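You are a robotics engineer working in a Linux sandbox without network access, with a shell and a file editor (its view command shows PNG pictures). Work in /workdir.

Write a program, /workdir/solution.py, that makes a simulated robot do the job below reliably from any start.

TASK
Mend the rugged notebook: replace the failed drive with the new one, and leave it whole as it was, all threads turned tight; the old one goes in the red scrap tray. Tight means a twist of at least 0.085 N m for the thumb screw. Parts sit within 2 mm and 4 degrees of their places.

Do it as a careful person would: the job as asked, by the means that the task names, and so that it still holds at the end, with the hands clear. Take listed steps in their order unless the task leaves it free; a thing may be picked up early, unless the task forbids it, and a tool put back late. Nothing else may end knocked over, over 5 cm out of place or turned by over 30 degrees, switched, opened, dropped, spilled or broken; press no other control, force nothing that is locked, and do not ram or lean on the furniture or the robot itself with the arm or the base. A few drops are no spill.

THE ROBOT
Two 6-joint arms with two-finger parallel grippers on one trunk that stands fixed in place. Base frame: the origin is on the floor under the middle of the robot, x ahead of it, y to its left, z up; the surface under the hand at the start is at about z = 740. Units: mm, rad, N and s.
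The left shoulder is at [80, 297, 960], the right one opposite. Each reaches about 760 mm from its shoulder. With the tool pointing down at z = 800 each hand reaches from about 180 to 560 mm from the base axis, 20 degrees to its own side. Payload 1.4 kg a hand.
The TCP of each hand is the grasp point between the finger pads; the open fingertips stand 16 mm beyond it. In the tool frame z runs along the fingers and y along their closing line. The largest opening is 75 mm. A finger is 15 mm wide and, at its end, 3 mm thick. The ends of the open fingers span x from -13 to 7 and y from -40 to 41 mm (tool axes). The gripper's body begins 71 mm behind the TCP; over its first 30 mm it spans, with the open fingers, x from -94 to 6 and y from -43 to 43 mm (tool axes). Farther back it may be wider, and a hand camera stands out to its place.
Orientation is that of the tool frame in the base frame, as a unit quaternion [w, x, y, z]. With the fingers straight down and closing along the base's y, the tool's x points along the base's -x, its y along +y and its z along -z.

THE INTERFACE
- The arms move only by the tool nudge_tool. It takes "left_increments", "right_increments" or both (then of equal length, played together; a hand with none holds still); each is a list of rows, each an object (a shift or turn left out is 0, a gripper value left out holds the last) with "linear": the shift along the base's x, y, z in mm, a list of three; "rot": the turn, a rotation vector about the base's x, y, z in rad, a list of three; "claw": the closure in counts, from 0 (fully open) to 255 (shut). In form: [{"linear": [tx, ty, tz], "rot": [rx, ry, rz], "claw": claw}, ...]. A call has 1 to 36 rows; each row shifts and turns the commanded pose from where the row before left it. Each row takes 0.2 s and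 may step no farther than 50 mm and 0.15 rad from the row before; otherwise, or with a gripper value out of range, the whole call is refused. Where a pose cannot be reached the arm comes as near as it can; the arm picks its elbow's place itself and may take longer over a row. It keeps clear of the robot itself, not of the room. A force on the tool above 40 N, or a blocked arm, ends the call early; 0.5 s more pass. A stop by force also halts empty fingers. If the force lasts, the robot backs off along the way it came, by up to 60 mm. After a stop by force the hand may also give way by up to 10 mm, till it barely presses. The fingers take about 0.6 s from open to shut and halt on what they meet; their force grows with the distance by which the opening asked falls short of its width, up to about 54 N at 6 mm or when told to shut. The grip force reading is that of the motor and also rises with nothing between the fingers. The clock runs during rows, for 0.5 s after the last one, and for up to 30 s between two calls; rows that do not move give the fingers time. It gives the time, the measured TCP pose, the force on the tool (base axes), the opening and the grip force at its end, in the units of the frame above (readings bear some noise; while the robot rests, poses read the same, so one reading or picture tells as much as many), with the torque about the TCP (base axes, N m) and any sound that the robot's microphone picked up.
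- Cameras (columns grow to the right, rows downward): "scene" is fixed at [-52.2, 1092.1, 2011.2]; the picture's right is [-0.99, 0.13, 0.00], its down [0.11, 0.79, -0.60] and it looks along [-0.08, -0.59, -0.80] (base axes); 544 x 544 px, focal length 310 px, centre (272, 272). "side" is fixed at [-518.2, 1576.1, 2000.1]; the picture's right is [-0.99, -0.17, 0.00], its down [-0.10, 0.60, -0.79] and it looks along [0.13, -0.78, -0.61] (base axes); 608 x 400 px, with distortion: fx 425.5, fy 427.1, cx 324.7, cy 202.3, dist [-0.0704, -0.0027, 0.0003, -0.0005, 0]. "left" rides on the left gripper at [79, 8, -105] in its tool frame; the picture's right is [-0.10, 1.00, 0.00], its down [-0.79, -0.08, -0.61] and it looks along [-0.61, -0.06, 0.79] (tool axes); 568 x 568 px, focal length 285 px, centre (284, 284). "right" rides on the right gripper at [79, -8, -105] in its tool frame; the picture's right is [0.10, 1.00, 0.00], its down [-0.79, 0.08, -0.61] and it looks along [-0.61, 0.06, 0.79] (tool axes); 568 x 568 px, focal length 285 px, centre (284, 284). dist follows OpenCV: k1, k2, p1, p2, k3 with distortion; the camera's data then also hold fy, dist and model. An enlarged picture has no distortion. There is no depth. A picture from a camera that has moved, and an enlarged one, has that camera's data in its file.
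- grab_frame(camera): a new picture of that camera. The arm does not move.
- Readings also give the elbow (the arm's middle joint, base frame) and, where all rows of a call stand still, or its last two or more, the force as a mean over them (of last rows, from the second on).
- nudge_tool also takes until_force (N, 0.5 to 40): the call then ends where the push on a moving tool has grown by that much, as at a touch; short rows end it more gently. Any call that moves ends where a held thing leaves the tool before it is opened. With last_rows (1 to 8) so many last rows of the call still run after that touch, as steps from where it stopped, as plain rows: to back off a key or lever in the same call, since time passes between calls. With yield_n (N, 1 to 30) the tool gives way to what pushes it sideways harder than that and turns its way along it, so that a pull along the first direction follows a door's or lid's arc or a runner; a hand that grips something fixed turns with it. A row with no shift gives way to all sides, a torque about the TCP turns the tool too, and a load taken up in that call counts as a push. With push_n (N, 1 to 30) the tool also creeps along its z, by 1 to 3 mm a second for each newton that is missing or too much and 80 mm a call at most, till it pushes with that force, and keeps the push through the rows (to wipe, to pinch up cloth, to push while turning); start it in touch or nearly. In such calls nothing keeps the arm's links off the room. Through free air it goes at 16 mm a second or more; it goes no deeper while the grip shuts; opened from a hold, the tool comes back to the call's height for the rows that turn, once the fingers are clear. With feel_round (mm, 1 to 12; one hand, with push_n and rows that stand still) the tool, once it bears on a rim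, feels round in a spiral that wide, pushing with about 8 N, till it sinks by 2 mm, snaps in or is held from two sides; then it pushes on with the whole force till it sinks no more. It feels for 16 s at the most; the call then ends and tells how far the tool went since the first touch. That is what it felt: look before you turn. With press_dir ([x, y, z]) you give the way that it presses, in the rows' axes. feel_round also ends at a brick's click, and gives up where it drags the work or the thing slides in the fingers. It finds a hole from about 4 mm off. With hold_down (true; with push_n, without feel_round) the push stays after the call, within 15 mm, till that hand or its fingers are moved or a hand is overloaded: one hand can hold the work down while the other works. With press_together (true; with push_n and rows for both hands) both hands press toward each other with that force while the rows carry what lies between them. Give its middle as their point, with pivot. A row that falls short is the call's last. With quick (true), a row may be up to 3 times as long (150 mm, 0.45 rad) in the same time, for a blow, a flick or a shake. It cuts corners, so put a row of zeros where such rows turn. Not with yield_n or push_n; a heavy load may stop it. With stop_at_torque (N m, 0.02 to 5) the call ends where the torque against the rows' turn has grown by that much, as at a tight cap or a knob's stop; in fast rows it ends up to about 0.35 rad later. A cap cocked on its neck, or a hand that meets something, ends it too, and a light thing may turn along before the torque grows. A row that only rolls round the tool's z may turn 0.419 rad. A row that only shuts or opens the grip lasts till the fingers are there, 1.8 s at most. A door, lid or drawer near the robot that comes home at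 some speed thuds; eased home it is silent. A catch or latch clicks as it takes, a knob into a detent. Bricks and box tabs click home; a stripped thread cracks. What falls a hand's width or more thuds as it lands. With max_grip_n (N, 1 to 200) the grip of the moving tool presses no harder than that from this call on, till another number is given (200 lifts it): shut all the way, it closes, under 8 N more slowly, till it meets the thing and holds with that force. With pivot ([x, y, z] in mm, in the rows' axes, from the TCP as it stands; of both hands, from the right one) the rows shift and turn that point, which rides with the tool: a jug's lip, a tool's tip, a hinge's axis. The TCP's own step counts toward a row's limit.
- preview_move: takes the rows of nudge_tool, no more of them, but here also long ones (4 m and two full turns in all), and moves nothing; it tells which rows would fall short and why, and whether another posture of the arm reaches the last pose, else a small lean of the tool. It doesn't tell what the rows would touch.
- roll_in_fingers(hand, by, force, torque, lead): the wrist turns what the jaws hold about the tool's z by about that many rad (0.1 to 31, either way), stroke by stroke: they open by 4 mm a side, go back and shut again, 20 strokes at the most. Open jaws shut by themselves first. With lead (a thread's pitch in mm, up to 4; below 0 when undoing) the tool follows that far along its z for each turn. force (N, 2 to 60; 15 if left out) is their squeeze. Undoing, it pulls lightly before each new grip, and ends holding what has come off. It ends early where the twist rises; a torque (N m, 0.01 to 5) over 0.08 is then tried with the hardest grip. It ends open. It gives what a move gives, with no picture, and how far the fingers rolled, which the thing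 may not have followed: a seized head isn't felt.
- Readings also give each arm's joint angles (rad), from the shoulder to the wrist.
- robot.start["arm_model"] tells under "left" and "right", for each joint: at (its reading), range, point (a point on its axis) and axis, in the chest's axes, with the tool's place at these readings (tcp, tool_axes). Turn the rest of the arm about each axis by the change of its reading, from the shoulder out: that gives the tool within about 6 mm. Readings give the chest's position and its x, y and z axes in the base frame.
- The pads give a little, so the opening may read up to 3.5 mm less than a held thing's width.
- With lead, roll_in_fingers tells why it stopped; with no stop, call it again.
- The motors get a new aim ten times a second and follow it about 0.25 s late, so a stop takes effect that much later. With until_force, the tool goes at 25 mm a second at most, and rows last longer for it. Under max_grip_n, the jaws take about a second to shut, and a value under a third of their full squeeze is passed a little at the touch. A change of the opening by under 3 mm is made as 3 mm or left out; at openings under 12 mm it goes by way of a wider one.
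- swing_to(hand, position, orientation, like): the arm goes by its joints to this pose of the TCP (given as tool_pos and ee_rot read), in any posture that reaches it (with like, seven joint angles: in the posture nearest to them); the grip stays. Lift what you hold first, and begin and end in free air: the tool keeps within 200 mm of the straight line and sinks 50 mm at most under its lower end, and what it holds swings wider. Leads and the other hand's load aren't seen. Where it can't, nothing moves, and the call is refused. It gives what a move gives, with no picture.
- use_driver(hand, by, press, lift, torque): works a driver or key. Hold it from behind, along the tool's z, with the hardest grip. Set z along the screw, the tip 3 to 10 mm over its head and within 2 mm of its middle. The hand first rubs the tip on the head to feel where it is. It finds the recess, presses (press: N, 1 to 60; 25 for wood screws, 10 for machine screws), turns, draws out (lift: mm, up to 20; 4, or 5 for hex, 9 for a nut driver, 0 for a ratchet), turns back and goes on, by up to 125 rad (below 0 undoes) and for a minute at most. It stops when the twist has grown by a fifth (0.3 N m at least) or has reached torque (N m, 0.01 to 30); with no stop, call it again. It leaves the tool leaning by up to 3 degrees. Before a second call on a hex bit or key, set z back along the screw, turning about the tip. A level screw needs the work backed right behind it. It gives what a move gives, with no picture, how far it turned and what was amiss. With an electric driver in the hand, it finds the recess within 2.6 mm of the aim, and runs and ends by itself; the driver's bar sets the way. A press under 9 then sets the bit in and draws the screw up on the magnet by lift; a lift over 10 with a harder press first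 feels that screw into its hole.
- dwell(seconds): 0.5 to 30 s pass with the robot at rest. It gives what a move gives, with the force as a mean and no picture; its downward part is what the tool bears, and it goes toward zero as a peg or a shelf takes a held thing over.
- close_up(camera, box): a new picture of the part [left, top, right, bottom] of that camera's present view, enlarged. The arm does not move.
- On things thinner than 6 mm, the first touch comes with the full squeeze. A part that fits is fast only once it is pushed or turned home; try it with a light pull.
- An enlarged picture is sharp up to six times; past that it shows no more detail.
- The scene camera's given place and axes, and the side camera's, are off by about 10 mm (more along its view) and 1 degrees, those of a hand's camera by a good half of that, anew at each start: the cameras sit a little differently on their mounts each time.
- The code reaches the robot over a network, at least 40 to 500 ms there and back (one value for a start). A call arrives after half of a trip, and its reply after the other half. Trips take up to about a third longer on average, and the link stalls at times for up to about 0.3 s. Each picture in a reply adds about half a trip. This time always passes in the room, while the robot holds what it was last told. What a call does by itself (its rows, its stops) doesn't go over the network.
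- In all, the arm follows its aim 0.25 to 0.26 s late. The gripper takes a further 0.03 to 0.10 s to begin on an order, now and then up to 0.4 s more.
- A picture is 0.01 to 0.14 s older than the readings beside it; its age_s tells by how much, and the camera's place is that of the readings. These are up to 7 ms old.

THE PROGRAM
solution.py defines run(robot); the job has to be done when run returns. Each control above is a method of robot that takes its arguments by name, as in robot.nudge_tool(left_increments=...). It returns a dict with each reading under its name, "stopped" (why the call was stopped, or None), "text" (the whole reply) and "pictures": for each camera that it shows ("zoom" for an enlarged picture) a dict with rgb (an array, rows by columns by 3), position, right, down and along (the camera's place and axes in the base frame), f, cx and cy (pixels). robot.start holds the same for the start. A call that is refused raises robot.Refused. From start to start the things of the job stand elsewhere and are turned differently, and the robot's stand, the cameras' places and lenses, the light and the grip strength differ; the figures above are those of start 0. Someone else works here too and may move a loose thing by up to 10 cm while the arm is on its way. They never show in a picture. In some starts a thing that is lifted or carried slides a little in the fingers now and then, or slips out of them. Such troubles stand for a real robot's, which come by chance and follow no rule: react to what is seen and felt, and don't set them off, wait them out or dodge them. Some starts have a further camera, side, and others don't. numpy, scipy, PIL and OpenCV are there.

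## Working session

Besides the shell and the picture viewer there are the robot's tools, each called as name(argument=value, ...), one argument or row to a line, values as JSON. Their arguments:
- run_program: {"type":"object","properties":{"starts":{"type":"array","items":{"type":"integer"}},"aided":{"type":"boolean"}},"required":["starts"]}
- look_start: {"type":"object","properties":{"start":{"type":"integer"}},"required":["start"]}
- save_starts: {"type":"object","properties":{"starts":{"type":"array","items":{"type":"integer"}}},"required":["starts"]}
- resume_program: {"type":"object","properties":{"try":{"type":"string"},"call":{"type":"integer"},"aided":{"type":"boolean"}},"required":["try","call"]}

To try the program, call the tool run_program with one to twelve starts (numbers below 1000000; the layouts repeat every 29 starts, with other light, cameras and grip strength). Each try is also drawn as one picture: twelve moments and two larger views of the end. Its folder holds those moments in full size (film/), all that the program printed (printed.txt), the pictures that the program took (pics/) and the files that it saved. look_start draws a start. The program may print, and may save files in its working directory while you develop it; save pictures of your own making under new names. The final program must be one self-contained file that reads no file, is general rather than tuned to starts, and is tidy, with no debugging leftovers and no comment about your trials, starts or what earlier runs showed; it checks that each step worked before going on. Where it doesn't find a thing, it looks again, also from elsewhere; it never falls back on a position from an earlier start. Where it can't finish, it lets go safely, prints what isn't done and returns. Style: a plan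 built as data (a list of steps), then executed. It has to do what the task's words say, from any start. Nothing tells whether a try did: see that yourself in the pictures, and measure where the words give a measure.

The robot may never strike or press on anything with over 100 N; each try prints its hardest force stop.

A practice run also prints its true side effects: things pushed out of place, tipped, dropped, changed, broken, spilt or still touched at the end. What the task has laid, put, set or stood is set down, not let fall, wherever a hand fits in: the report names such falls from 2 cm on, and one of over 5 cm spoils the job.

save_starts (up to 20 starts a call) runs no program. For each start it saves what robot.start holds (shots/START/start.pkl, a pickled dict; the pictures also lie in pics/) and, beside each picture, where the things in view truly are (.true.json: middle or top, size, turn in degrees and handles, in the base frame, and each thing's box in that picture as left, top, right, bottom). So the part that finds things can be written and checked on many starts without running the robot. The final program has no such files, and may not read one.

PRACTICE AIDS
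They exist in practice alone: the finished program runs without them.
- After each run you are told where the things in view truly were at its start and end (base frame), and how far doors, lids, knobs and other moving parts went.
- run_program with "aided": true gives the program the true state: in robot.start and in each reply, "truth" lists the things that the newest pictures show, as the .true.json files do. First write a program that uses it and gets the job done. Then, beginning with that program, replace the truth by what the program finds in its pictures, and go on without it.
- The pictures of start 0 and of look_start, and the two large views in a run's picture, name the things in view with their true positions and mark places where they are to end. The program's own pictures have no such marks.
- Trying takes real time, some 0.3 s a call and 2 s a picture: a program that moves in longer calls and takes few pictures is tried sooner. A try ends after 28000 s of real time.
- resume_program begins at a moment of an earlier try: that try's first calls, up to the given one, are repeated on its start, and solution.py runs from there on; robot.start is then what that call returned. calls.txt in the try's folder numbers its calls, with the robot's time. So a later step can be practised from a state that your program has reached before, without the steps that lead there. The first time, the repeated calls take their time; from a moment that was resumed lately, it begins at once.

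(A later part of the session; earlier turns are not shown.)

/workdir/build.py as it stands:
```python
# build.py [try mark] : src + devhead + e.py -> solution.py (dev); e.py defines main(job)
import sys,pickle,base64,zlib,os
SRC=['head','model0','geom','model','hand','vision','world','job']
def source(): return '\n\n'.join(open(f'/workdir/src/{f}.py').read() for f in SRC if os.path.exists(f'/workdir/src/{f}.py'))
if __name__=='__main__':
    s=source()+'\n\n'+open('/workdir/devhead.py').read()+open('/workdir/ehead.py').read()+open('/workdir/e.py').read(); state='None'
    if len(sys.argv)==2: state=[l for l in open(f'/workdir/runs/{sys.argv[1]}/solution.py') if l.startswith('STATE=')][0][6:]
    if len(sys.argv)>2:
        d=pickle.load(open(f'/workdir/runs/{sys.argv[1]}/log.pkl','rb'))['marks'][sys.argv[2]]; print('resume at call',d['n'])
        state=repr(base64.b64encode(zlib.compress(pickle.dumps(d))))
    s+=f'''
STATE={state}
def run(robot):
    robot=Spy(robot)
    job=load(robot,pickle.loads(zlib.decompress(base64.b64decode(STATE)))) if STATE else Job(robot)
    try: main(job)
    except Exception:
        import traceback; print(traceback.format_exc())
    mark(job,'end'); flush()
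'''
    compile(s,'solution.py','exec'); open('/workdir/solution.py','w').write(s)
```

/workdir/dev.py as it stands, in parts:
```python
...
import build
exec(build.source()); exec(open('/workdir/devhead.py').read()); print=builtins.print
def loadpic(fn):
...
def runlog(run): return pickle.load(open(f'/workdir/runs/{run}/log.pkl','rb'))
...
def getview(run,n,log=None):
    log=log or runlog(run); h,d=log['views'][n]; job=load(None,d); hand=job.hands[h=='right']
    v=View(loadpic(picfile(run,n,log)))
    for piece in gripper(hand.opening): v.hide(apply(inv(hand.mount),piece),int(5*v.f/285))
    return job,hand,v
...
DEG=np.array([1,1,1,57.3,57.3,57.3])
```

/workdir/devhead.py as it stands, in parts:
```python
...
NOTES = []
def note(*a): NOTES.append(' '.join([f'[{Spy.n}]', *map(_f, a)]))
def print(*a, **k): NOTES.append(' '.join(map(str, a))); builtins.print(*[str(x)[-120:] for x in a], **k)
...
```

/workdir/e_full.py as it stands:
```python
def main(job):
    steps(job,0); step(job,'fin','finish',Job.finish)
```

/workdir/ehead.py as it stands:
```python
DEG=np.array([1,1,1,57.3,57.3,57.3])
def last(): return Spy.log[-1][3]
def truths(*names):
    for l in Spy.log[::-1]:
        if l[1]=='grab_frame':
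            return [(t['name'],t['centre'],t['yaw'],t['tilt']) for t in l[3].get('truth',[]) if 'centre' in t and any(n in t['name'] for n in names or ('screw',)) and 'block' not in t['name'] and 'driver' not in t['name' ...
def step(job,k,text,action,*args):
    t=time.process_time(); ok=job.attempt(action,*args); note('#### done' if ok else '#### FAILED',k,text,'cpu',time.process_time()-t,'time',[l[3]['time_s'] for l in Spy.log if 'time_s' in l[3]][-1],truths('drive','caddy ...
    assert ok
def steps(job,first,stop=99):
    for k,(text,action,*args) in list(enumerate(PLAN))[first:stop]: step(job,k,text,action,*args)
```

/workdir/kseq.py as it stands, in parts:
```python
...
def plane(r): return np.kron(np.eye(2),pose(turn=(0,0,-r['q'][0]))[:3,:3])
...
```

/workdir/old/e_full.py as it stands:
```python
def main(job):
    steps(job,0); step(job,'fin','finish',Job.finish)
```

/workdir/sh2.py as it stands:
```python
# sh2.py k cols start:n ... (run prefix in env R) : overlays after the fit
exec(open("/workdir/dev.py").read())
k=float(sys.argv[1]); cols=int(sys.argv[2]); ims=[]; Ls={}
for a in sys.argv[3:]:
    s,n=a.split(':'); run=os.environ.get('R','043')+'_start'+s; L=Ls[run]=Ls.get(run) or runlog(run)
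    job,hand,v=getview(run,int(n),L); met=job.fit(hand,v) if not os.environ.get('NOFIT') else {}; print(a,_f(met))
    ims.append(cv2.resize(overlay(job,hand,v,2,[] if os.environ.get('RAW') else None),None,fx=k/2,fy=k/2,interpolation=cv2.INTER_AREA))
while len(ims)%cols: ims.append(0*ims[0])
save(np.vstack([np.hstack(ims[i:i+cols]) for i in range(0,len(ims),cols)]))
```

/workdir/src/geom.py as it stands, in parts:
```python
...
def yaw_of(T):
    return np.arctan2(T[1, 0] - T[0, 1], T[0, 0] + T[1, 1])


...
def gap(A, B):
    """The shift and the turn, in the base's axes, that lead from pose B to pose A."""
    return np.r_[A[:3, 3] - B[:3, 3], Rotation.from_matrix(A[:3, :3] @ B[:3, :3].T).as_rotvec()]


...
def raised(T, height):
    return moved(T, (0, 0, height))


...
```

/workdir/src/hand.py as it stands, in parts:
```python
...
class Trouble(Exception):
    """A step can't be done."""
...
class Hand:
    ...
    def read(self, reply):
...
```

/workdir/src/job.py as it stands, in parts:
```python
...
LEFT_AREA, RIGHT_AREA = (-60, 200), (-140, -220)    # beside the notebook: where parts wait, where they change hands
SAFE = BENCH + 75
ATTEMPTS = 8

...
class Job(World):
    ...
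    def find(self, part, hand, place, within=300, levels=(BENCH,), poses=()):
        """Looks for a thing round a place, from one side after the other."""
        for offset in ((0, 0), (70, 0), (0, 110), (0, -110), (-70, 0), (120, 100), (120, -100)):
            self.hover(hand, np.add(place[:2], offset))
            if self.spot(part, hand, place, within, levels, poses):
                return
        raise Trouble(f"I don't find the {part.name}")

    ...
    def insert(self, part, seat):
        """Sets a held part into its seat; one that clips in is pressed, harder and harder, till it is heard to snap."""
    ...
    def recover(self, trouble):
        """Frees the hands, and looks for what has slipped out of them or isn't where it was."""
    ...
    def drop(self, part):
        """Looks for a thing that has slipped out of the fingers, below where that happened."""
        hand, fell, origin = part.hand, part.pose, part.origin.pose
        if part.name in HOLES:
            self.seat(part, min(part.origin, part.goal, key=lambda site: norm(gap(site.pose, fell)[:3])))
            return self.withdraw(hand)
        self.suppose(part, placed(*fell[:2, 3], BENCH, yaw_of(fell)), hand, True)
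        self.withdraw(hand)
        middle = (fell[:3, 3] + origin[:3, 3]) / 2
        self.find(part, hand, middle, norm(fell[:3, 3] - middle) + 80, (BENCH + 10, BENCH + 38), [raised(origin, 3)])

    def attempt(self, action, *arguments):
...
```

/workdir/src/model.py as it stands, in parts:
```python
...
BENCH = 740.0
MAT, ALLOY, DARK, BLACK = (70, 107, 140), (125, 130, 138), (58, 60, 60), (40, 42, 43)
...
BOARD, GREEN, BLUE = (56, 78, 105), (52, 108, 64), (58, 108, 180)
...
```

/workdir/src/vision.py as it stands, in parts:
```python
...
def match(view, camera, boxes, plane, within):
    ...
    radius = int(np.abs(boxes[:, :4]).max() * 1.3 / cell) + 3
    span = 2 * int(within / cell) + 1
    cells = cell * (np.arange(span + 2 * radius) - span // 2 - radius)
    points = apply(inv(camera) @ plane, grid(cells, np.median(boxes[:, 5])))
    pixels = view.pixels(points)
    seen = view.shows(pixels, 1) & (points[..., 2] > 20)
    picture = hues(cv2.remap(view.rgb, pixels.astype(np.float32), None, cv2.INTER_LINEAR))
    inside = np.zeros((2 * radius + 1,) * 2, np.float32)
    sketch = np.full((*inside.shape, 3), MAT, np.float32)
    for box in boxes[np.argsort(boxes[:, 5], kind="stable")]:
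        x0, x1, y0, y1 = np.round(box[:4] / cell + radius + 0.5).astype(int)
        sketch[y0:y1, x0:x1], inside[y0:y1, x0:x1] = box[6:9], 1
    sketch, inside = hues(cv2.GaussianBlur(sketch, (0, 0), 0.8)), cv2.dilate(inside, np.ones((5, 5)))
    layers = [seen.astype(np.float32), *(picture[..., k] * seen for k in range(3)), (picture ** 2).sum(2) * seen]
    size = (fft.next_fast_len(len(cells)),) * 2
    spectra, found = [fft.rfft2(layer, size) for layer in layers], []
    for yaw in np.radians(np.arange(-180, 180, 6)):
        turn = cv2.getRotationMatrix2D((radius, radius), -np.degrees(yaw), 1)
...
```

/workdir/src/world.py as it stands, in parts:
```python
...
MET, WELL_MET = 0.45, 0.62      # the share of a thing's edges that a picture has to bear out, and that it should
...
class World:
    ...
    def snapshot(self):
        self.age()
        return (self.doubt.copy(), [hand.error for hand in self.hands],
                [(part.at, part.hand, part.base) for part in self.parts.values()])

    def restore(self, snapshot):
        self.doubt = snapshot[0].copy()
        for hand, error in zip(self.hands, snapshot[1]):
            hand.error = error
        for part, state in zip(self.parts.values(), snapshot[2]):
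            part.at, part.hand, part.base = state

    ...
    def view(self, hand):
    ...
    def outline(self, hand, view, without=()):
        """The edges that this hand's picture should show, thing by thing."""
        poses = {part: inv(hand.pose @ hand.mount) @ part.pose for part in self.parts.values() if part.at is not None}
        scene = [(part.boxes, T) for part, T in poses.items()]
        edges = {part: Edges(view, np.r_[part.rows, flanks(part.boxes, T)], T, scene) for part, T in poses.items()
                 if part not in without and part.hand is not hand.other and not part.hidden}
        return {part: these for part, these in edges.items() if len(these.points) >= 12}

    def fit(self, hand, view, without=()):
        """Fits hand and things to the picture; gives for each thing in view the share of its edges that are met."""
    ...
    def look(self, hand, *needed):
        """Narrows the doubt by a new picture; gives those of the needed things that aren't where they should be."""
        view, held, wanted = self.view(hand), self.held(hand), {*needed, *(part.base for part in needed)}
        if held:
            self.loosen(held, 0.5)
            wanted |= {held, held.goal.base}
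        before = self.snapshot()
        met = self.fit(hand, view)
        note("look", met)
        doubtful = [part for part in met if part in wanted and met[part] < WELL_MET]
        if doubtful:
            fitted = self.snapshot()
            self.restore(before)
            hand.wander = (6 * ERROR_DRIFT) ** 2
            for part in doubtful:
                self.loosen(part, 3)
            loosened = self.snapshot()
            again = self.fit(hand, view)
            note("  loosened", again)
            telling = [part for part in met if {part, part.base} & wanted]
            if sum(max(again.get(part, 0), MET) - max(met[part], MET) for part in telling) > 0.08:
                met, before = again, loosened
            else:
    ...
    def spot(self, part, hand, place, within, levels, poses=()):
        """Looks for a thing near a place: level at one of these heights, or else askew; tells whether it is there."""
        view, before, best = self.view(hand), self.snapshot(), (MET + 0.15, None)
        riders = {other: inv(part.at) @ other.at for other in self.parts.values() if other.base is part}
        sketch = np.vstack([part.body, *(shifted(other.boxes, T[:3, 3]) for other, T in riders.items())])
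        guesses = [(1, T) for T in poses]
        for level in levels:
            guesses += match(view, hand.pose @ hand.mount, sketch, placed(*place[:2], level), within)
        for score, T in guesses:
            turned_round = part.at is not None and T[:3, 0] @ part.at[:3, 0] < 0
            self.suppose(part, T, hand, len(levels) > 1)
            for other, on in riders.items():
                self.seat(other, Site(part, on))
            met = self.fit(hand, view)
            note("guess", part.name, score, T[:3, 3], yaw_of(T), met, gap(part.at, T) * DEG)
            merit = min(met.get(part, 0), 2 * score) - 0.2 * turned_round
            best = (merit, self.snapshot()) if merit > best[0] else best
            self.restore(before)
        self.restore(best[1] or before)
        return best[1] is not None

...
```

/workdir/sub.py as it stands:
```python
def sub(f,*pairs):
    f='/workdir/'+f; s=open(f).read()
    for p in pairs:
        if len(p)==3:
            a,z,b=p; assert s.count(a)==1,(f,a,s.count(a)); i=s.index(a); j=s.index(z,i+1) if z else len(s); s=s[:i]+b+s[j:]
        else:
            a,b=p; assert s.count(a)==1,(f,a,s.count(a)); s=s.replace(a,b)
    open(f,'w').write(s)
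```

View /tmp/a.png

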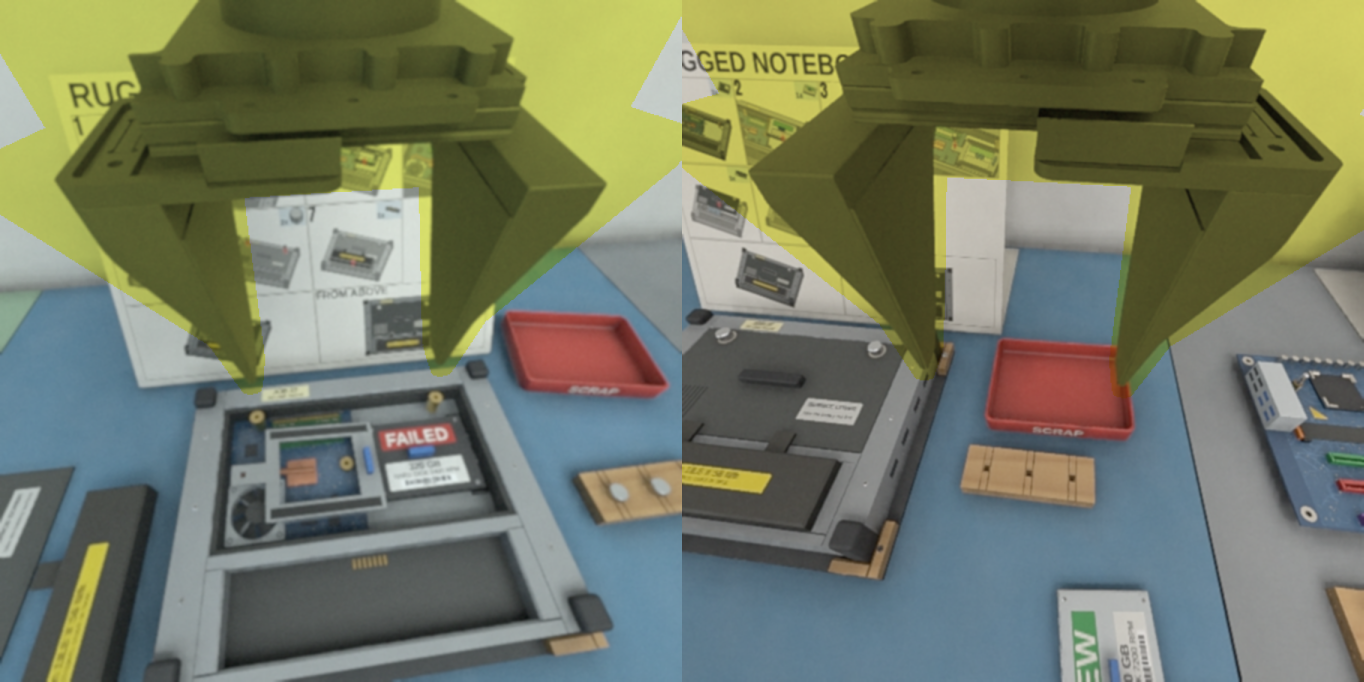

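```bash
cd /workdir && cp -r src old/src10 && cat > /tmp/ed.py <<'E'
import sys; sys.path.insert(0,'/workdir')
from sub import sub
sub('src/world.py',
("view, before, best = self.view(hand), self.snapshot(), (MET + 0.15, None)","view, before, fits = self.view(hand), self.snapshot(), []"),
("guesses = [(1, T) for T in poses]","guesses = [(0.5, T) for T in poses]"),
('''            met = self.fit(hand, view)
            note("guess", part.name, score, T[:3, 3], yaw_of(T), met, gap(part.at, T) * DEG)
            merit = min(met.get(part, 0), 2 * score) - 0.2 * turned_round
            best = (merit, self.snapshot()) if merit > best[0] else best
            self.restore(before)
        self.restore(best[1] or before)
        return best[1] is not None
''','''            met, edges = self.fit(hand, view).get(part, 0), self.outline(hand, view).get(part)
            shown = min(len(edges.points) / 100, 1) if edges else 0
            note("guess", part.name, score, T[:3, 3], yaw_of(T), {part: met, "shown": shown}, gap(part.at, T) * DEG)
            fits.append((score + shown * met - 0.2 * turned_round, met, self.snapshot()))
            self.restore(before)
        merit, met, state = max(fits, key=lambda fit: fit[0])
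        found = merit > 1.12 and met > 0.58
        self.restore(state if found else before)
        return found
'''))
E
python /tmp/ed.py; cat > gs3.py <<'E'
exec(open("/workdir/dev.py").read())
run='058_start72'; L=runlog(run); n=int(sys.argv[1])
job,hand,v=getview(run,n,L); part=job.parts['caddy']; job.view=lambda h:v
t=time.process_time()
r=job.spot(part,hand,np.array([457,200,780]),170,(BENCH+8,BENCH+24,BENCH+42),[raised(part.origin.pose,3)])
print(n,r,part.at[:3,3],time.process_time()-t,[x[15:80] for x in NOTES if float(x.split('caddy:')[1].split()[0])>.6])
E
nproc; for n in 370 372 374 376 378 380 382; do OMP_NUM_THREADS=1 python gs3.py $n & done; wait
```

```text
2
370 True [450.48 202.22 768.21] 6.518204899 ['dy 0.34 [451.4 202.8 764. ] 0.00 caddy:0.94 shown:1 [-0.92 -0.58 ']
372 False [452.3  257.75 740.  ] 6.735665725 []
376 True [449.94 203.09 769.66] 7.18544089 ['dy 0.30 [454.2 202.8 764. ] 0.00 caddy:0.95 shown:1 [-4.26  0.28 ']
382 False [452.3  257.75 740.  ] 7.321326457 ['dy 0.30 [361.72 104.72 782.  ] -3.14 caddy:0.61 shown:0.67 [ 1.36']
380 False [452.3  257.75 740.  ] 7.741551907999999 []
374 False [452.3  257.75 740.  ] 7.915645358999999 []
378 False [452.3  257.75 740.  ] 8.369025596 ['dy 0.29 [549.47  99.12 764.  ] -0.10 caddy:0.61 shown:0.38 [ -7.2']
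```

```bash
cd /workdir && cat > /tmp/ed.py <<'E'
import sys; sys.path.insert(0,'/workdir')
from sub import sub
sub('src/vision.py',
("    sketch = np.full((*inside.shape, 3), MAT, np.float32)\n","    sketch = np.full((*inside.shape, 3), MAT if plane[2, 3] < BENCH + 15 else BOARD, np.float32)\n"))
E
cp src/vision.py /tmp/vision0.py; python /tmp/ed.py; for n in 370 372 374 376 378 380 382; do OMP_NUM_THREADS=1 python gs3.py $n & done; wait; cp /tmp/vision0.py src/vision.py
sed -i 's/MAT, np.float32)$/MAT if plane[2, 3] < BENCH + 15 else (80,85,95), np.float32)/' src/vision.py;  for n in 370 372 374 376 378 380 382; do OMP_NUM_THREADS=1 python gs3.py $n & done; wait; cp /tmp/vision0.py src/vision.py;  R=058 RAW=1 NOFIT=1 python sh2.py 0.7 3 72:372 72:374 72:376 72:378 72:380 72:382
```

```text
370 True [450.48 202.22 768.21] 6.783238365 ['dy 0.47 [451.4 202.8 764. ] 0.00 caddy:0.94 shown:1 [-0.92 -0.58 ', 'dy 0.35 [442.99 202.8  782.  ] 0.00 caddy:1.00 shown:1 [  6.33  -']
372 True [450.34 202.86 768.71] 6.968841884 ['dy 0.41 [451.4 202.8 764. ] 0.00 caddy:0.98 shown:1 [-1.05  0.06 ']
376 True [449.94 203.09 769.66] 6.976151187 ['dy 0.42 [454.2 202.8 764. ] 0.00 caddy:0.95 shown:1 [-4.26  0.28 ']
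382 True [450.3  202.81 769.28] 7.702186649000001 ['dy 0.34 [451.4 202.8 764. ] 0.00 caddy:1.00 shown:1 [-1.09  0.   ']
374 False [452.3  257.75 740.  ] 8.067731661 ['dy 0.33 [616.73 345.72 782.  ] 1.47 caddy:0.61 shown:0.49 [-0.62 ']
380 True [450.58 202.44 768.16] 8.016429264000001 ['dy 0.32 [451.4 202.8 764. ] 0.00 caddy:1.00 shown:1 [-0.81 -0.36 ']
378 True [447.22 201.73 772.22] 8.618972648 ['dy 0.41 [454.2 202.8 764. ] 0.00 caddy:0.88 shown:1 [-3.46 -0.3  ', 'dy 0.34 [442.99 202.8  782.  ] 0.00 caddy:0.97 shown:1 [ 4.24 -1.']
370 True [450.48 202.22 768.21] 6.607054081999999 ['dy 0.47 [451.4 202.8 764. ] 0.00 caddy:0.94 shown:1 [-0.92 -0.58 ']
372 True [450.34 202.86 768.71] 6.696504435 ['dy 0.40 [451.4 202.8 764. ] 0.00 caddy:0.98 shown:1 [-1.05  0.06 ']
376 True [449.94 203.09 769.66] 6.944046998999999 ['dy 0.43 [454.2 202.8 764. ] 0.00 caddy:0.95 shown:1 [-4.26  0.28 ']
382 False [452.3  257.75 740.  ] 7.283039334000001 ['dy 0.35 [611.12 348.52 764.  ] -1.26 caddy:0.87 shown:0.31 [ -3.7', 'dy 0.34 [361.72 104.72 782.  ] -3.14 caddy:0.61 shown:0.67 [ 1.36', 'dy 0.33 [594.31 337.31 782.  ] -1.26 caddy:0.67 shown:0.40 [ -1.3']
380 True [450.7  202.34 767.93] 7.6703618670000004 ['dy 0.32 [451.4 200.  764. ] 0.00 caddy:1.00 shown:1 [-0.69  2.34 ']
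374 False [452.3  257.75 740.  ] 7.866069485 ['dy 0.40 [625.13 359.73 764.  ] -1.68 caddy:0.75 shown:0.41 [-1.71']
378 True [447.22 201.73 772.22] 8.546856837 ['dy 0.45 [454.2 202.8 764. ] 0.00 caddy:0.88 shown:1 [-3.46 -0.3  ', 'dy 0.37 [442.99 202.8  782.  ] 0.00 caddy:0.97 shown:1 [ 4.24 -1.']
72:372 
72:374 
72:376 
72:378 
72:380 
72:382 
```

View /tmp/a.png

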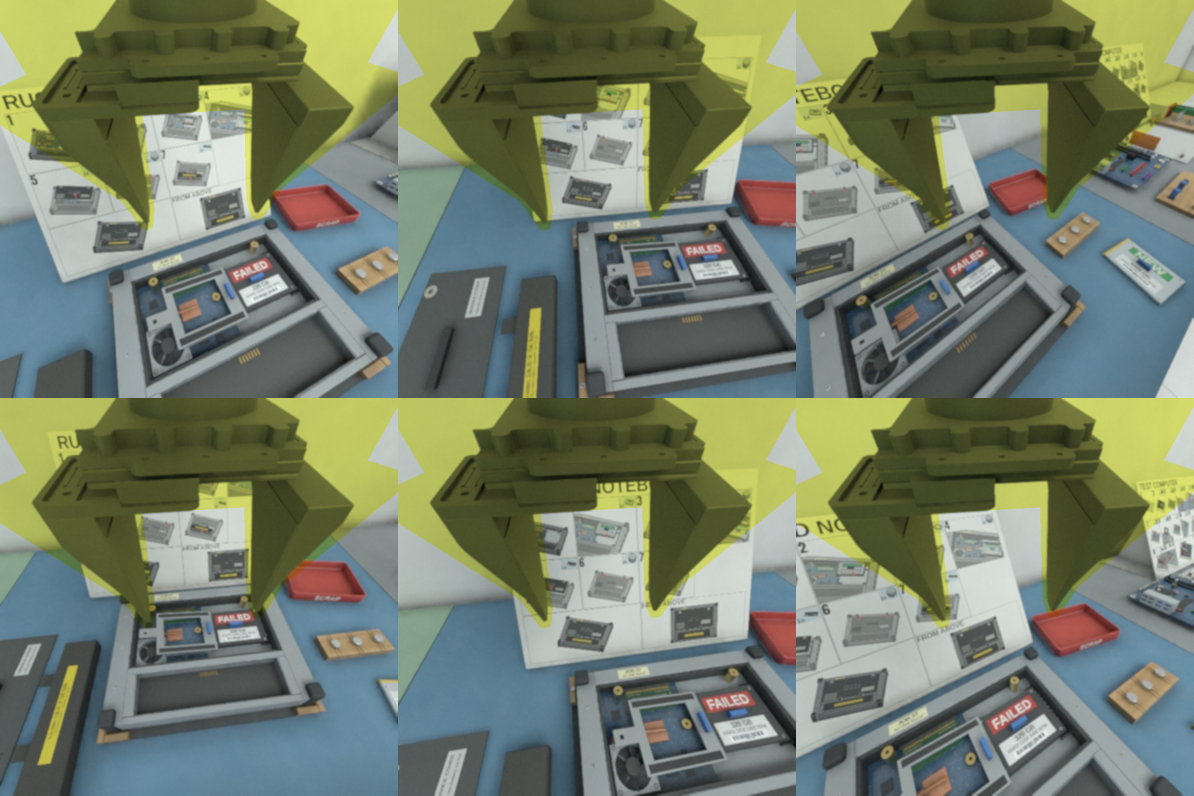

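```bash
cd /workdir && python /tmp/ed.py && cat > /tmp/ed2.py <<'E'
import sys; sys.path.insert(0,'/workdir')
from sub import sub
sub('src/job.py',
('''        self.find(part, hand, middle, norm(fell[:3, 3] - middle) + 80, (BENCH + 10, BENCH + 38), [raised(origin, 3)])
''','''        self.find(part, hand, middle, norm(fell[:3, 3] - middle) + 80, LANDINGS, [raised(origin, 3)])
'''),
("SAFE = BENCH + 75\n","LANDINGS = BENCH + 8, BENCH + 24, BENCH + 42       # the heights at which a thing that has fallen may lie\nSAFE = BENCH + 75\n"))
E
python /tmp/ed2.py; cat > e.py <<'E'
def main(job):
    job.recover(Trouble("x"))
    steps(job,10,11)
E
python build.py 058_start72 trouble363; cat src/hand.py
```

```text
resume at call 363
# ---------------------------------------------------------------- an arm with soft joints, and where its tool truly is

JOINTS = [0, 1, 3, 4, 5, 6]
STIFFNESS = np.array([80e3, 80e3, 80e3, 10e3, 10e3, 10e3])      # N mm a rad
FRICTION = np.array([5.5, 13, 11, 7, 5, 7]) * 1e-3              # rad by which a joint trails its aim
TREMOR = np.repeat([0.7, 0.0025], 3)                            # by how much the tool lands elsewhere each time
BACKLASH = np.array([2.9, 0.4, 0.4, 0.4, 1.0, 1.0]) * 1e-3      # rad by which a link trails its motor
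COARSE = np.array([True, True, True, False, False, False])      # joints that can't make fine steps
# The error of the readings: of each joint, of the tool's mount, and a field that varies smoothly with the posture.
WAVES = np.random.default_rng(1).normal(size=(16, 6)) / [1.5, 0.5, 0.6, 1, 2, 3]
ERROR_SPREAD = np.r_[np.full(6, 0.02), 3, 3, 3, 0.03, 0.03, 0.05, 5, 5, 5, 0.03, 0.03, 0.02,
                     np.tile(np.repeat([0.75, 0.0018], 3), 32)]
ERROR_DRIFT = np.r_[0.0015, np.full(5, 0.0005), np.repeat([0.25, 0.0012], 3), np.zeros(len(ERROR_SPREAD) - 12)]
OPEN = 75.0
STRETCHED = 0.58            # with less than this at the elbow, the arm is too near to straight to be steered well
TRUNK = 186.0, 862.0        # the hand has to stay so far ahead, or else so high, to be clear of the robot's body
HULL = np.array([*product((6, -94), (43, -43), (-71, -101)), *product((66, 92), (20, -20), (-92, -118))])
FINGERS = np.array([(x, y, z) for x, z in ((6, 0), (-55, -35), (-68, -47), (-81, -59)) for y in (48, -48)])


class Trouble(Exception):
    """A step can't be done."""


def require(fact, complaint):
    if not fact:
        raise Trouble(complaint)


class Hand:
    """One arm. Its poses are the true ones, which an error model, fed by the pictures, gets from the readings."""

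    def __init__(self, robot, name):
        start, model = robot.start, robot.start["arm_model"][name]
        chest = np.array(start["chest position"])
        self.robot, self.name, self.side = robot, name, 1 if name == "left" else -1
        self.zero, self.limits = np.array(model["at"])[JOINTS], np.array(model["range"])[JOINTS]
        self.limits = np.clip(self.limits + [0.03, -0.03], [[-9], [-9], [0.48], [-9], [-9], [-9]], 9)
        self.points, axes = np.array(model["point"])[JOINTS] + chest, np.array(model["axis"])[JOINTS]
        self.axes = axes / norm(axes, axis=1, keepdims=True)
        self.home = pose(model["tcp"] + chest, Rotation.from_matrix(np.array(model["tool_axes"]).T).as_rotvec())
        self.error, self.wander = 0 * ERROR_SPREAD, ERROR_SPREAD ** 2
        self.friction, self.weight = FRICTION, 0.0
        self.lag_doubt = np.diag(np.r_[8 * TREMOR, 0.3 * FRICTION, 0] ** 2)     # of aim, friction and weight
        self.play, self.other, self.heard = np.zeros(6), None, ""
        self.motors = np.array(start[name + "_joint angles"])[JOINTS]
        self.read(start)
        self.aim = self.read_pose
        self.mount = inv(self.read_pose) @ camera_pose(start["pictures"][name])

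    # -- kinematics

    def nominal(self, q):
        """The tool's pose at these joint angles by the arm's model, and how it changes with them."""
        T, axes, points = np.eye(4), np.empty((6, 3)), np.empty((6, 3))
        for k, angle in enumerate(q - self.zero):
            axes[k], points[k] = T[:3, :3] @ self.axes[k], apply(T, self.points[k])
            joint = pose(turn=self.axes[k] * angle)
            joint[:3, 3] = self.points[k] - joint[:3, :3] @ self.points[k]
            T = T @ joint
        T = T @ self.home
        return T, np.r_[np.cross(axes, T[:3, 3] - points).T, axes.T]

    def true(self, q):
        T, J = self.nominal(q + self.error[:6])
        return stepped(moved(T, waves(q) @ self.error[12:].reshape(-1, 6)), self.error[6:12]), J

    @property
    def links(self):
        return self.motors + self.play

    @property
    def pose(self):
        return self.true(self.links)[0]

    def bearing(self, T):
        return np.arctan2(*(T[1::-1, 3] - self.points[0, 1::-1]))

    def solve(self, T, q=None):
        """The joint angles that come nearest to pose T, and by how much (mm) they miss it."""
        if q is None:
            bearing = self.bearing(T)
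            roll = (np.arctan2(-T[0, 1], T[1, 1]) - bearing + np.pi) % (2 * np.pi) - np.pi
            q = np.array([-bearing, 0.6, 1.5, 0.6, np.pi / 2, roll])
        weights = np.array([1, 1, 1, 200, 200, 200])
        for _ in range(40):
            now, J = self.true(q)
            miss, J = gap(T, now) * weights, J * weights[:, None]
            free = np.ones(6, bool)
            for _ in range(2):
                step = np.linalg.solve((J * free).T @ (J * free) + 25 * np.eye(6), (J * free).T @ miss)
                free &= np.clip(q + step, *self.limits.T) != q
            before, q = q, np.clip(q + step * min(1, 0.3 / (np.abs(step).max() + 1e-12)), *self.limits.T)
            if np.abs(q - before).max() < 3e-5:
                break
        return q, norm(miss)

    def sway(self):
        """How the tool's pose, in its own axes, follows the error."""
        T, J = self.true(self.links)
        back = np.kron(np.eye(2), T[:3, :3].T)
        return np.hstack([back @ J, np.eye(6), np.kron(waves(self.links), back)])

    # -- moving

    def read(self, reply):
        w, x, y, z = reply[self.name + "_ee_rot"]
        self.read_pose = pose(reply[self.name + "_tool_pos"], Rotation.from_quat([x, y, z, w]).as_rotvec())
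        q = np.array(reply[self.name + "_joint angles"])[JOINTS]
        T, J = self.nominal(q)
        q = q + J[:3].T @ np.linalg.solve(J[:3] @ J[:3].T + 1e4 * np.eye(3), gap(self.read_pose, T)[:3])
        travel = q - self.motors
        self.motors, self.play = q, np.clip(self.play - travel, -BACKLASH, BACKLASH)
        self.wander = self.wander + ERROR_DRIFT ** 2 * min(0.05 + 2 * np.abs(travel).max(), 1)
        spread = FRICTION ** 2 * min(np.abs(travel[:3]).max(), 1)
        drift = np.diag((0.3 + 0.5 * np.abs(travel).max()) * TREMOR) ** 2 + 0.03 * J * spread @ J.T
        self.lag_doubt[:12, :12] += block_diag(drift, np.diag(0.005 * spread))
        self.opening = reply[self.name + "_opening"]
        self.force = np.array(reply.get(self.name + "_mean force", reply[self.name + "_contact_force"]))
        self.torque = np.array(reply[self.name + "_torque"])

    def send(self, rows, **options):
        """Plays rows; tells how many have run, for one that falls a little short is the last."""
        for first in range(0, len(rows), 36):
            reply = self.robot.nudge_tool(**{self.name + "_increments": rows[first:first + 36]}, **options)
            self.read(reply)
            self.heard += reply.get("heard", "")
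            short = re.search(r"\(row (\d+):.*short by ([\d.]+) mm and ([\d.]+) rad", reply["text"])
            count, distance, angle = map(float, short.groups()) if short else (36, 0, 0)
            for row in rows[first:first + int(count)]:
                self.aim = moved(self.aim, row.get("linear", []) + row.get("rot", []))
            if reply["stopped"]:
                self.halt(reply)
                self.other.halt(reply)
                raise Trouble(reply["stopped"])
            if short:
                self.halt(reply, gap(self.aim, self.read_pose)[:3] * (distance == 0))
                require(distance < 5 and angle < 0.11, f"the {self.name} hand has fallen short")
                return first + int(count)
        return len(rows)

    def halt(self, reply, lead=()):
        """After a call that has ended early, the arm aims at about where it is, but for a lead that it has kept."""
        self.read(reply)
        self.aim = moved(self.read_pose, lead)
        self.lag_doubt[:6, :6] += np.diag(10 * TREMOR) ** 2

    def drive(self, path, pushes=None, opening=None, still=0, stride=48, **options):
        """Sets the jaws, then plays joint angles, one set a row, led by what friction and the downward pushes take."""
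        rows = [] if opening is None else [{"claw": int(np.clip(255 * (1 - opening / OPEN), 0, 255))}] * 2
        forces = np.broadcast_to(0 if pushes is None else pushes, len(path))
        starts, aim, way, last, turned = [], self.aim, np.zeros(6), self.links, self.links
        for q, force in zip(path, forces):
            moving = np.abs(q - last) > 1e-3
            turned = np.where(moving & (way * (q - last) < 0), last, turned)
            way, last = np.where(moving, np.sign(q - last), way), np.where(moving, q, last)
            motors = q + np.where(way, way * BACKLASH, -self.play)
            lead = way * self.friction - (force - self.weight) * self.nominal(q)[1][2] / STIFFNESS
            step = gap(self.nominal(motors + lead)[0], aim)
            count = int(max(norm(step[:3]), 331 * norm(step[3:])) / stride / (3 if options.get("quick") else 1)) + 1
            starts, aim = starts + [len(rows)], moved(aim, step)
            rows += [{"linear": list(step[:3] / count), "rot": list(step[3:] / count)}] * count
        done = np.searchsorted(starts, self.send(rows + [{"linear": [0, 0, 0]}] * still, **options))
        if done < len(path):
            return self.drive(path[done:], None if pushes is None else forces[done:], still=still, **options)
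        self.play = np.clip(turned - self.motors, -BACKLASH, BACKLASH)
        if pushes is None and way.any():
            self.adapt(motors - self.motors, way)

    def adapt(self, shortfall, way):
        """Learns from a move through free air where the arm aims, and how friction and weight make it trail that."""
        J, moving = self.nominal(self.motors)[1], way != 0
        slopes, shortfall = np.c_[-inv(J), np.diag(way), J[2] / STIFFNESS][moving], shortfall[moving]
        spread = slopes @ self.lag_doubt @ slopes.T + slopes[:, :6] * TREMOR ** 2 @ slopes[:, :6].T
        spread += np.diag(0.15 * FRICTION[moving]) ** 2
        SHORT.append((Spy.n, self.name, shortfall @ inv(spread) @ shortfall, way, J[:, moving] @ shortfall, self.friction, self.weight))
        if shortfall @ inv(spread) @ shortfall > 80:
            note("blocked", shortfall * 1e3)
            self.lag_doubt[:6, :6] += np.diag(8 * TREMOR) ** 2
            return
        gain = self.lag_doubt @ slopes.T @ inv(spread)
        step, self.lag_doubt = gain @ shortfall, self.lag_doubt - gain @ spread @ gain.T
        self.aim, self.weight = moved(self.aim, step[:6]), self.weight + step[12]
        self.friction = np.clip(self.friction + step[6:12], 0.5 * FRICTION, 2 * FRICTION)

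    def track(self, poses):
        path = [self.links]
        for T in poses:
            path.append(self.solve(T, path[-1])[0])
        return path[1:]

    def line(self, T, speed, start=None):
        """Joint angles along the straight way to pose T, at about this speed (mm a second)."""
        start = self.pose if start is None else start
        step = gap(T, start)
        count = int(np.ceil(max(norm(step[:3]), 250 * norm(step[3:])) / (0.2 * speed))) + 1
        return self.track(moved(start, step * share) for share in eased(count))

    def travel(self, *poses, speed=120, opening=None):
        """Goes through free air from pose to pose: straight with the TCP, and turning the way that the wrist can."""
        path = [self.links]
        for T in poses:
            begin, (end, miss) = path[-1], self.solve(T)
            require(miss < 25, f"the {self.name} hand doesn't reach that far")
            start, goal = self.true(begin)[0][:3, 3], T[:3, 3]
            for share in eased(int(max(norm(goal - start), 200 * np.abs(end - begin).max()) / (0.2 * speed)) + 3):
                q = begin + share * (end - begin)
                between = self.true(q)[0]
                between[:3, 3] = start + share * (goal - start)
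                q = self.solve(between, q)[0]
                path.append(self.solve(moved(between, [max(self.intrusion(q), 0)]), q)[0])
        self.drive(path[1:], opening=opening, still=2)

    def settle(self, T, within=0.7, span=30.0, point=(0, 0, 0), way=(0, 0, 1), tries=8):
        """Corrects in free air till a point of the tool, and a thing of this span round it, are in line with pose T."""
        across = np.eye(3) - 0.75 * np.outer(way, way) / np.dot(way, way)
        weights = block_diag(across, 0.15 * span + 10, 0.15 * span + 10, span)
        for attempt in range(tries + 1):
            now, J = self.true(self.links)
            miss = weights @ gap(T @ pose(point), now @ pose(point))
            if norm(miss) < within or attempt == tries:
                return norm(miss)
            J[:3] += np.cross(J[3:].T, now[:3, :3] @ point).T
            J = weights @ J
            step = np.linalg.solve(J.T @ J + np.diag(np.where(COARSE, 1e9, 400)), J.T @ miss)
            if norm(miss - J @ step) > 0.7 * within:
                step = np.linalg.solve(J.T @ J + 400 * np.eye(6), J.T @ miss)
            self.drive([np.clip(self.links + step, *self.limits.T)], still=2)

    def arrive(self, T, within):
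        """Makes up for it where the last move has ended short of pose T."""
        for _ in range(2):
            if norm(gap(T, self.pose)[:3]) > within:
                note("   short", gap(self.pose, T)[:3], self.force)
                self.drive(self.line(T, 40), still=2)

    def sweep(self, point):
        """How a point of the tool moves for each rad of the shoulder."""
        T, J = self.true(self.links)
        return J[:3, 1] + np.cross(J[3:, 1], T[:3, :3] @ point)

    def dip(self, depth, point):
        """Lowers a point of the tool by the shoulder alone, so that the other joints add no error to its course."""
        turn = -depth / self.sweep(point)[2] * np.eye(6)[1]
        self.drive([self.links + share * turn for share in eased(4)], 0, still=2)

    def press(self, T, force, speed=20, opening=None, start=0):
        """Goes straight to pose T, where it is to meet something, and bears down on that: from one force to another."""
        path = self.line(T, speed, max(self.pose, raised(T, 2), key=lambda begin: begin[2, 3]))
        forces = np.linspace(start, force, int(abs(force - start) / 3) + 2)[1:]
        self.drive(path + path[-1:] * len(forces), [start] * len(path) + list(forces), opening, still=2)

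    def expect_load(self, doubt):
        """Forgets the weight that the hand has borne, and allows for one of about so many N."""
        self.weight, self.lag_doubt = 0.0, block_diag(self.lag_doubt[:12, :12], doubt ** 2)

    def jaws(self, opening, grip=200):
        """Sets the jaws, after easing the strain out of the joints, which would else slip on as the jaws move."""
        self.drive([self.links], 0, stride=4)
        self.drive([], opening=opening, still=1, max_grip_n=grip)

    def intrusion(self, q):
        """By how many mm the hand, at these joint angles, is too near to the robot's body."""
        x, _, z = apply(self.nominal(q)[0], np.r_[HULL, FINGERS]).T
        return (TRUNK[0] - x - np.clip(4 * (z - TRUNK[1]), 0, 45)).max()

    def ease(self, T, above=0):
        """What the arm has to spare at pose T and so much above it: rad of the elbow, or as much room from the body."""
        q, miss = self.solve(T)
        if miss > 0.3 or q[2] < STRETCHED:
            return 0
        high, miss = self.solve(raised(T, above), q)
        return max(min(q[2] - STRETCHED, -self.intrusion(q) / 40, -self.intrusion(high) / 40), 0) * (miss < 4.5)


def waves(q):
    return np.r_[1, np.cos(WAVES @ q), np.sin(WAVES @ q)]


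def camera_pose(picture):
    axes = np.array([picture["right"], picture["down"], picture["along"]]).T
    return pose(picture["position"], Rotation.from_matrix(axes).as_rotvec())
```

resume_program(
  try="058_start72",
  call=363,
  aided=true,
)

```text
start 72: the program ran to its end; ended at 1027 s after 28 calls; force stops 0; side effects: none; picture: runs/059_start72/film.png
truly, at the start (base frame, mm): service cover middle [461.0, 165.0, 789.0], turned -90.0 degrees; drive middle [293.0, -130.0, 750.0], turned 171.0 degrees; clip-in battery middle [373.0, 165.0, 782.0], turned -90.0 degrees; thumb screw middle [511.0, 253.0, 786.0], turned -90.0 degrees; red scrap tray top [568.0, -120.0, 744.0], turned -101.0 degrees; rugged notebook middle [435.0, 165.0, 771.0], turned -90.0 degrees; screw block middle [410.0, -100.0, 748.0], turned -90.0 degrees; cooler clip middle [329.0, -365.0, 762.0], turned -90.0 degrees; steel thumb nut middle [281.0, -365.0, 757.0], turned 90.0 degrees; red scrap tray middle [568.0, -120.0, 752.0], turned -101.0 degrees; notebook leaflet middle [683.0, 187.0, 873.0], turned -90.0 degrees; cooler clip middle [329.0, -410.0, 762.0], turned -90.0 degrees; parts block middle [305.0, -435.0, 746.0], turned -90.0 degrees; mainboard middle [485.0, -445.0, 769.0], turned -90.0 degrees
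truly, at the end (base frame, mm): steel caddy middle [459.0, 514.0, 754.0], turned -90.0 degrees; service cover middle [384.0, 500.0, 746.0], turned 0.0 degrees; drive middle [293.0, -130.0, 750.0], turned 171.0 degrees; clip-in battery middle [361.0, 387.0, 754.0], turned 0.0 degrees; thumb screw middle [409.0, -60.0, 756.0], turned -156.0 degrees; thumb screw middle [410.0, -139.0, 756.0], turned -163.0 degrees; thumb screw middle [409.0, -99.0, 756.0], turned -159.0 degrees; failed drive middle [461.0, 105.0, 771.0], turned -90.0 degrees; red scrap tray top [568.0, -120.0, 744.0], turned -101.0 degrees; cooler clip middle [329.0, -410.0, 762.0], turned -90.0 degrees; steel thumb nut middle [281.0, -411.0, 757.0], turned 90.0 degrees; cooler clip middle [329.0, -365.0, 762.0], turned -90.0 degrees; beeper middle [329.0, -455.0, 754.0], turned -90.0 degrees; steel thumb nut middle [281.0, -457.0, 757.0], turned 90.0 degrees; yellow precision screwdriver middle [421.0, 695.0, 747.0], turned 2.0 degrees; steel thumb nut middle [281.0, -365.0, 757.0], turned 90.0 degrees
```

```bash
cd /workdir && cat runs/059_start72/notes.txt | grep -v guess | cut -c1-200 | head -30; for f in runs/0[345]*/notes.txt; do awk -v f=$f '/route/{r=$3" "$4} /STOP.*left the tool/{print f, $1, r, $5,$6}' $f; done
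```

```text
[371] route caddy left 5 0.25 0.50 cover [  0.  -75.    3.6] -1.57
[373] look notebook:0.96 caddy:0.97 old drive:0.97
[375] look notebook:0.93 caddy:0.95 old drive:0.96
[375]   align 0.79 [ 0.21 -0.07 -2.99  0.29  0.18 -0.13]
[376]   at grip [-1.92  0.19 -0.97  0.24  0.39 -0.17] [ 2.13 -1.15  3.31]
[378]   shut 3.70 [-1.42  0.18 -0.77  0.25  0.27 -0.16]
[379] look notebook:0.92 caddy:1.00 old drive:0.95
[380]   lifted [ 0.43 -0.22 14.61  0.02  0.02 -0.  ] [-0.02  0.13 -1.95]
[383] look notebook:0.97 cover:0.94 battery:0.80 caddy:0.77
[385] look notebook:0.99 cover:0.97 battery:0.86 caddy:0.93
[386]   put [-0.27  0.32 -0.17 -0.09  0.    0.23] [-0.27 -0.02  2.97]
[391] look notebook:0.98 cover:0.90 battery:0.79 caddy:0.93
[391] #### done 10 take off the caddy and lay it on the cover cpu 2.09 time 1026.30 [('steel caddy', [459.0, 514.0, 754.0], -90.0, 0), ('service cover', [384.0, 500.0, 746.0], 0.0, 0), ('drive', [293.
[391] == mark 10
[391] == mark end
runs/034_start9/notes.txt [259] old drive row 11
runs/034_start9/notes.txt [361] old drive row 15
runs/037_start9/notes.txt [386] left screw row 4
runs/039_start11/notes.txt [85] left screw row 3
runs/039_start20/notes.txt [68]  row 21
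runs/039_start20/notes.txt [87]  row 19
runs/040_start20/notes.txt [148] left screw row 3
runs/040_start20/notes.txt [927] left screw row 13
runs/040_start20/notes.txt [939] left screw row 20
runs/040_start20/notes.txt [1075] right screw row 17
runs/040_start20/notes.txt [1094] right screw row 18
runs/040_start20/notes.txt [1115] right screw row 17
runs/040_start20/notes.txt [1129] right screw row 18
runs/041_start13/notes.txt [386] old drive row 11
runs/041_start4/notes.txt [43] battery left row 12
runs/041_start4/notes.txt [77] battery left row 12
runs/044_start30/notes.txt [691] left screw row 15
runs/044_start36/notes.txt [52] battery left row 7
runs/044_start46/notes.txt [47] battery left row 13
runs/044_start46/notes.txt [361] left screw row 1
runs/046_start71/notes.txt [986] right screw row 18
runs/046_start75/notes.txt [131] battery left row 5
runs/047_start43/notes.txt [784] right screw row 13
runs/047_start47/notes.txt [424] new drive row 8
runs/047_start53/notes.txt [502] new drive row 7
runs/047_start53/notes.txt [916] right screw row 18
runs/047_start70/notes.txt [49] battery left row 12
runs/050_start62/notes.txt [558] caddy left row 4
runs/058_start129/notes.txt [271] battery left row 5
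runs/058_start65/notes.txt [47] battery left row 11
runs/058_start72/notes.txt [363] caddy left row 12
runs/058_start91/notes.txt [653] inner screw row 6
runs/058_start98/notes.txt [787] right screw row 17
```

```bash
cd /workdir && cp e_full.py e.py && python build.py
```

```text
(no output)
```

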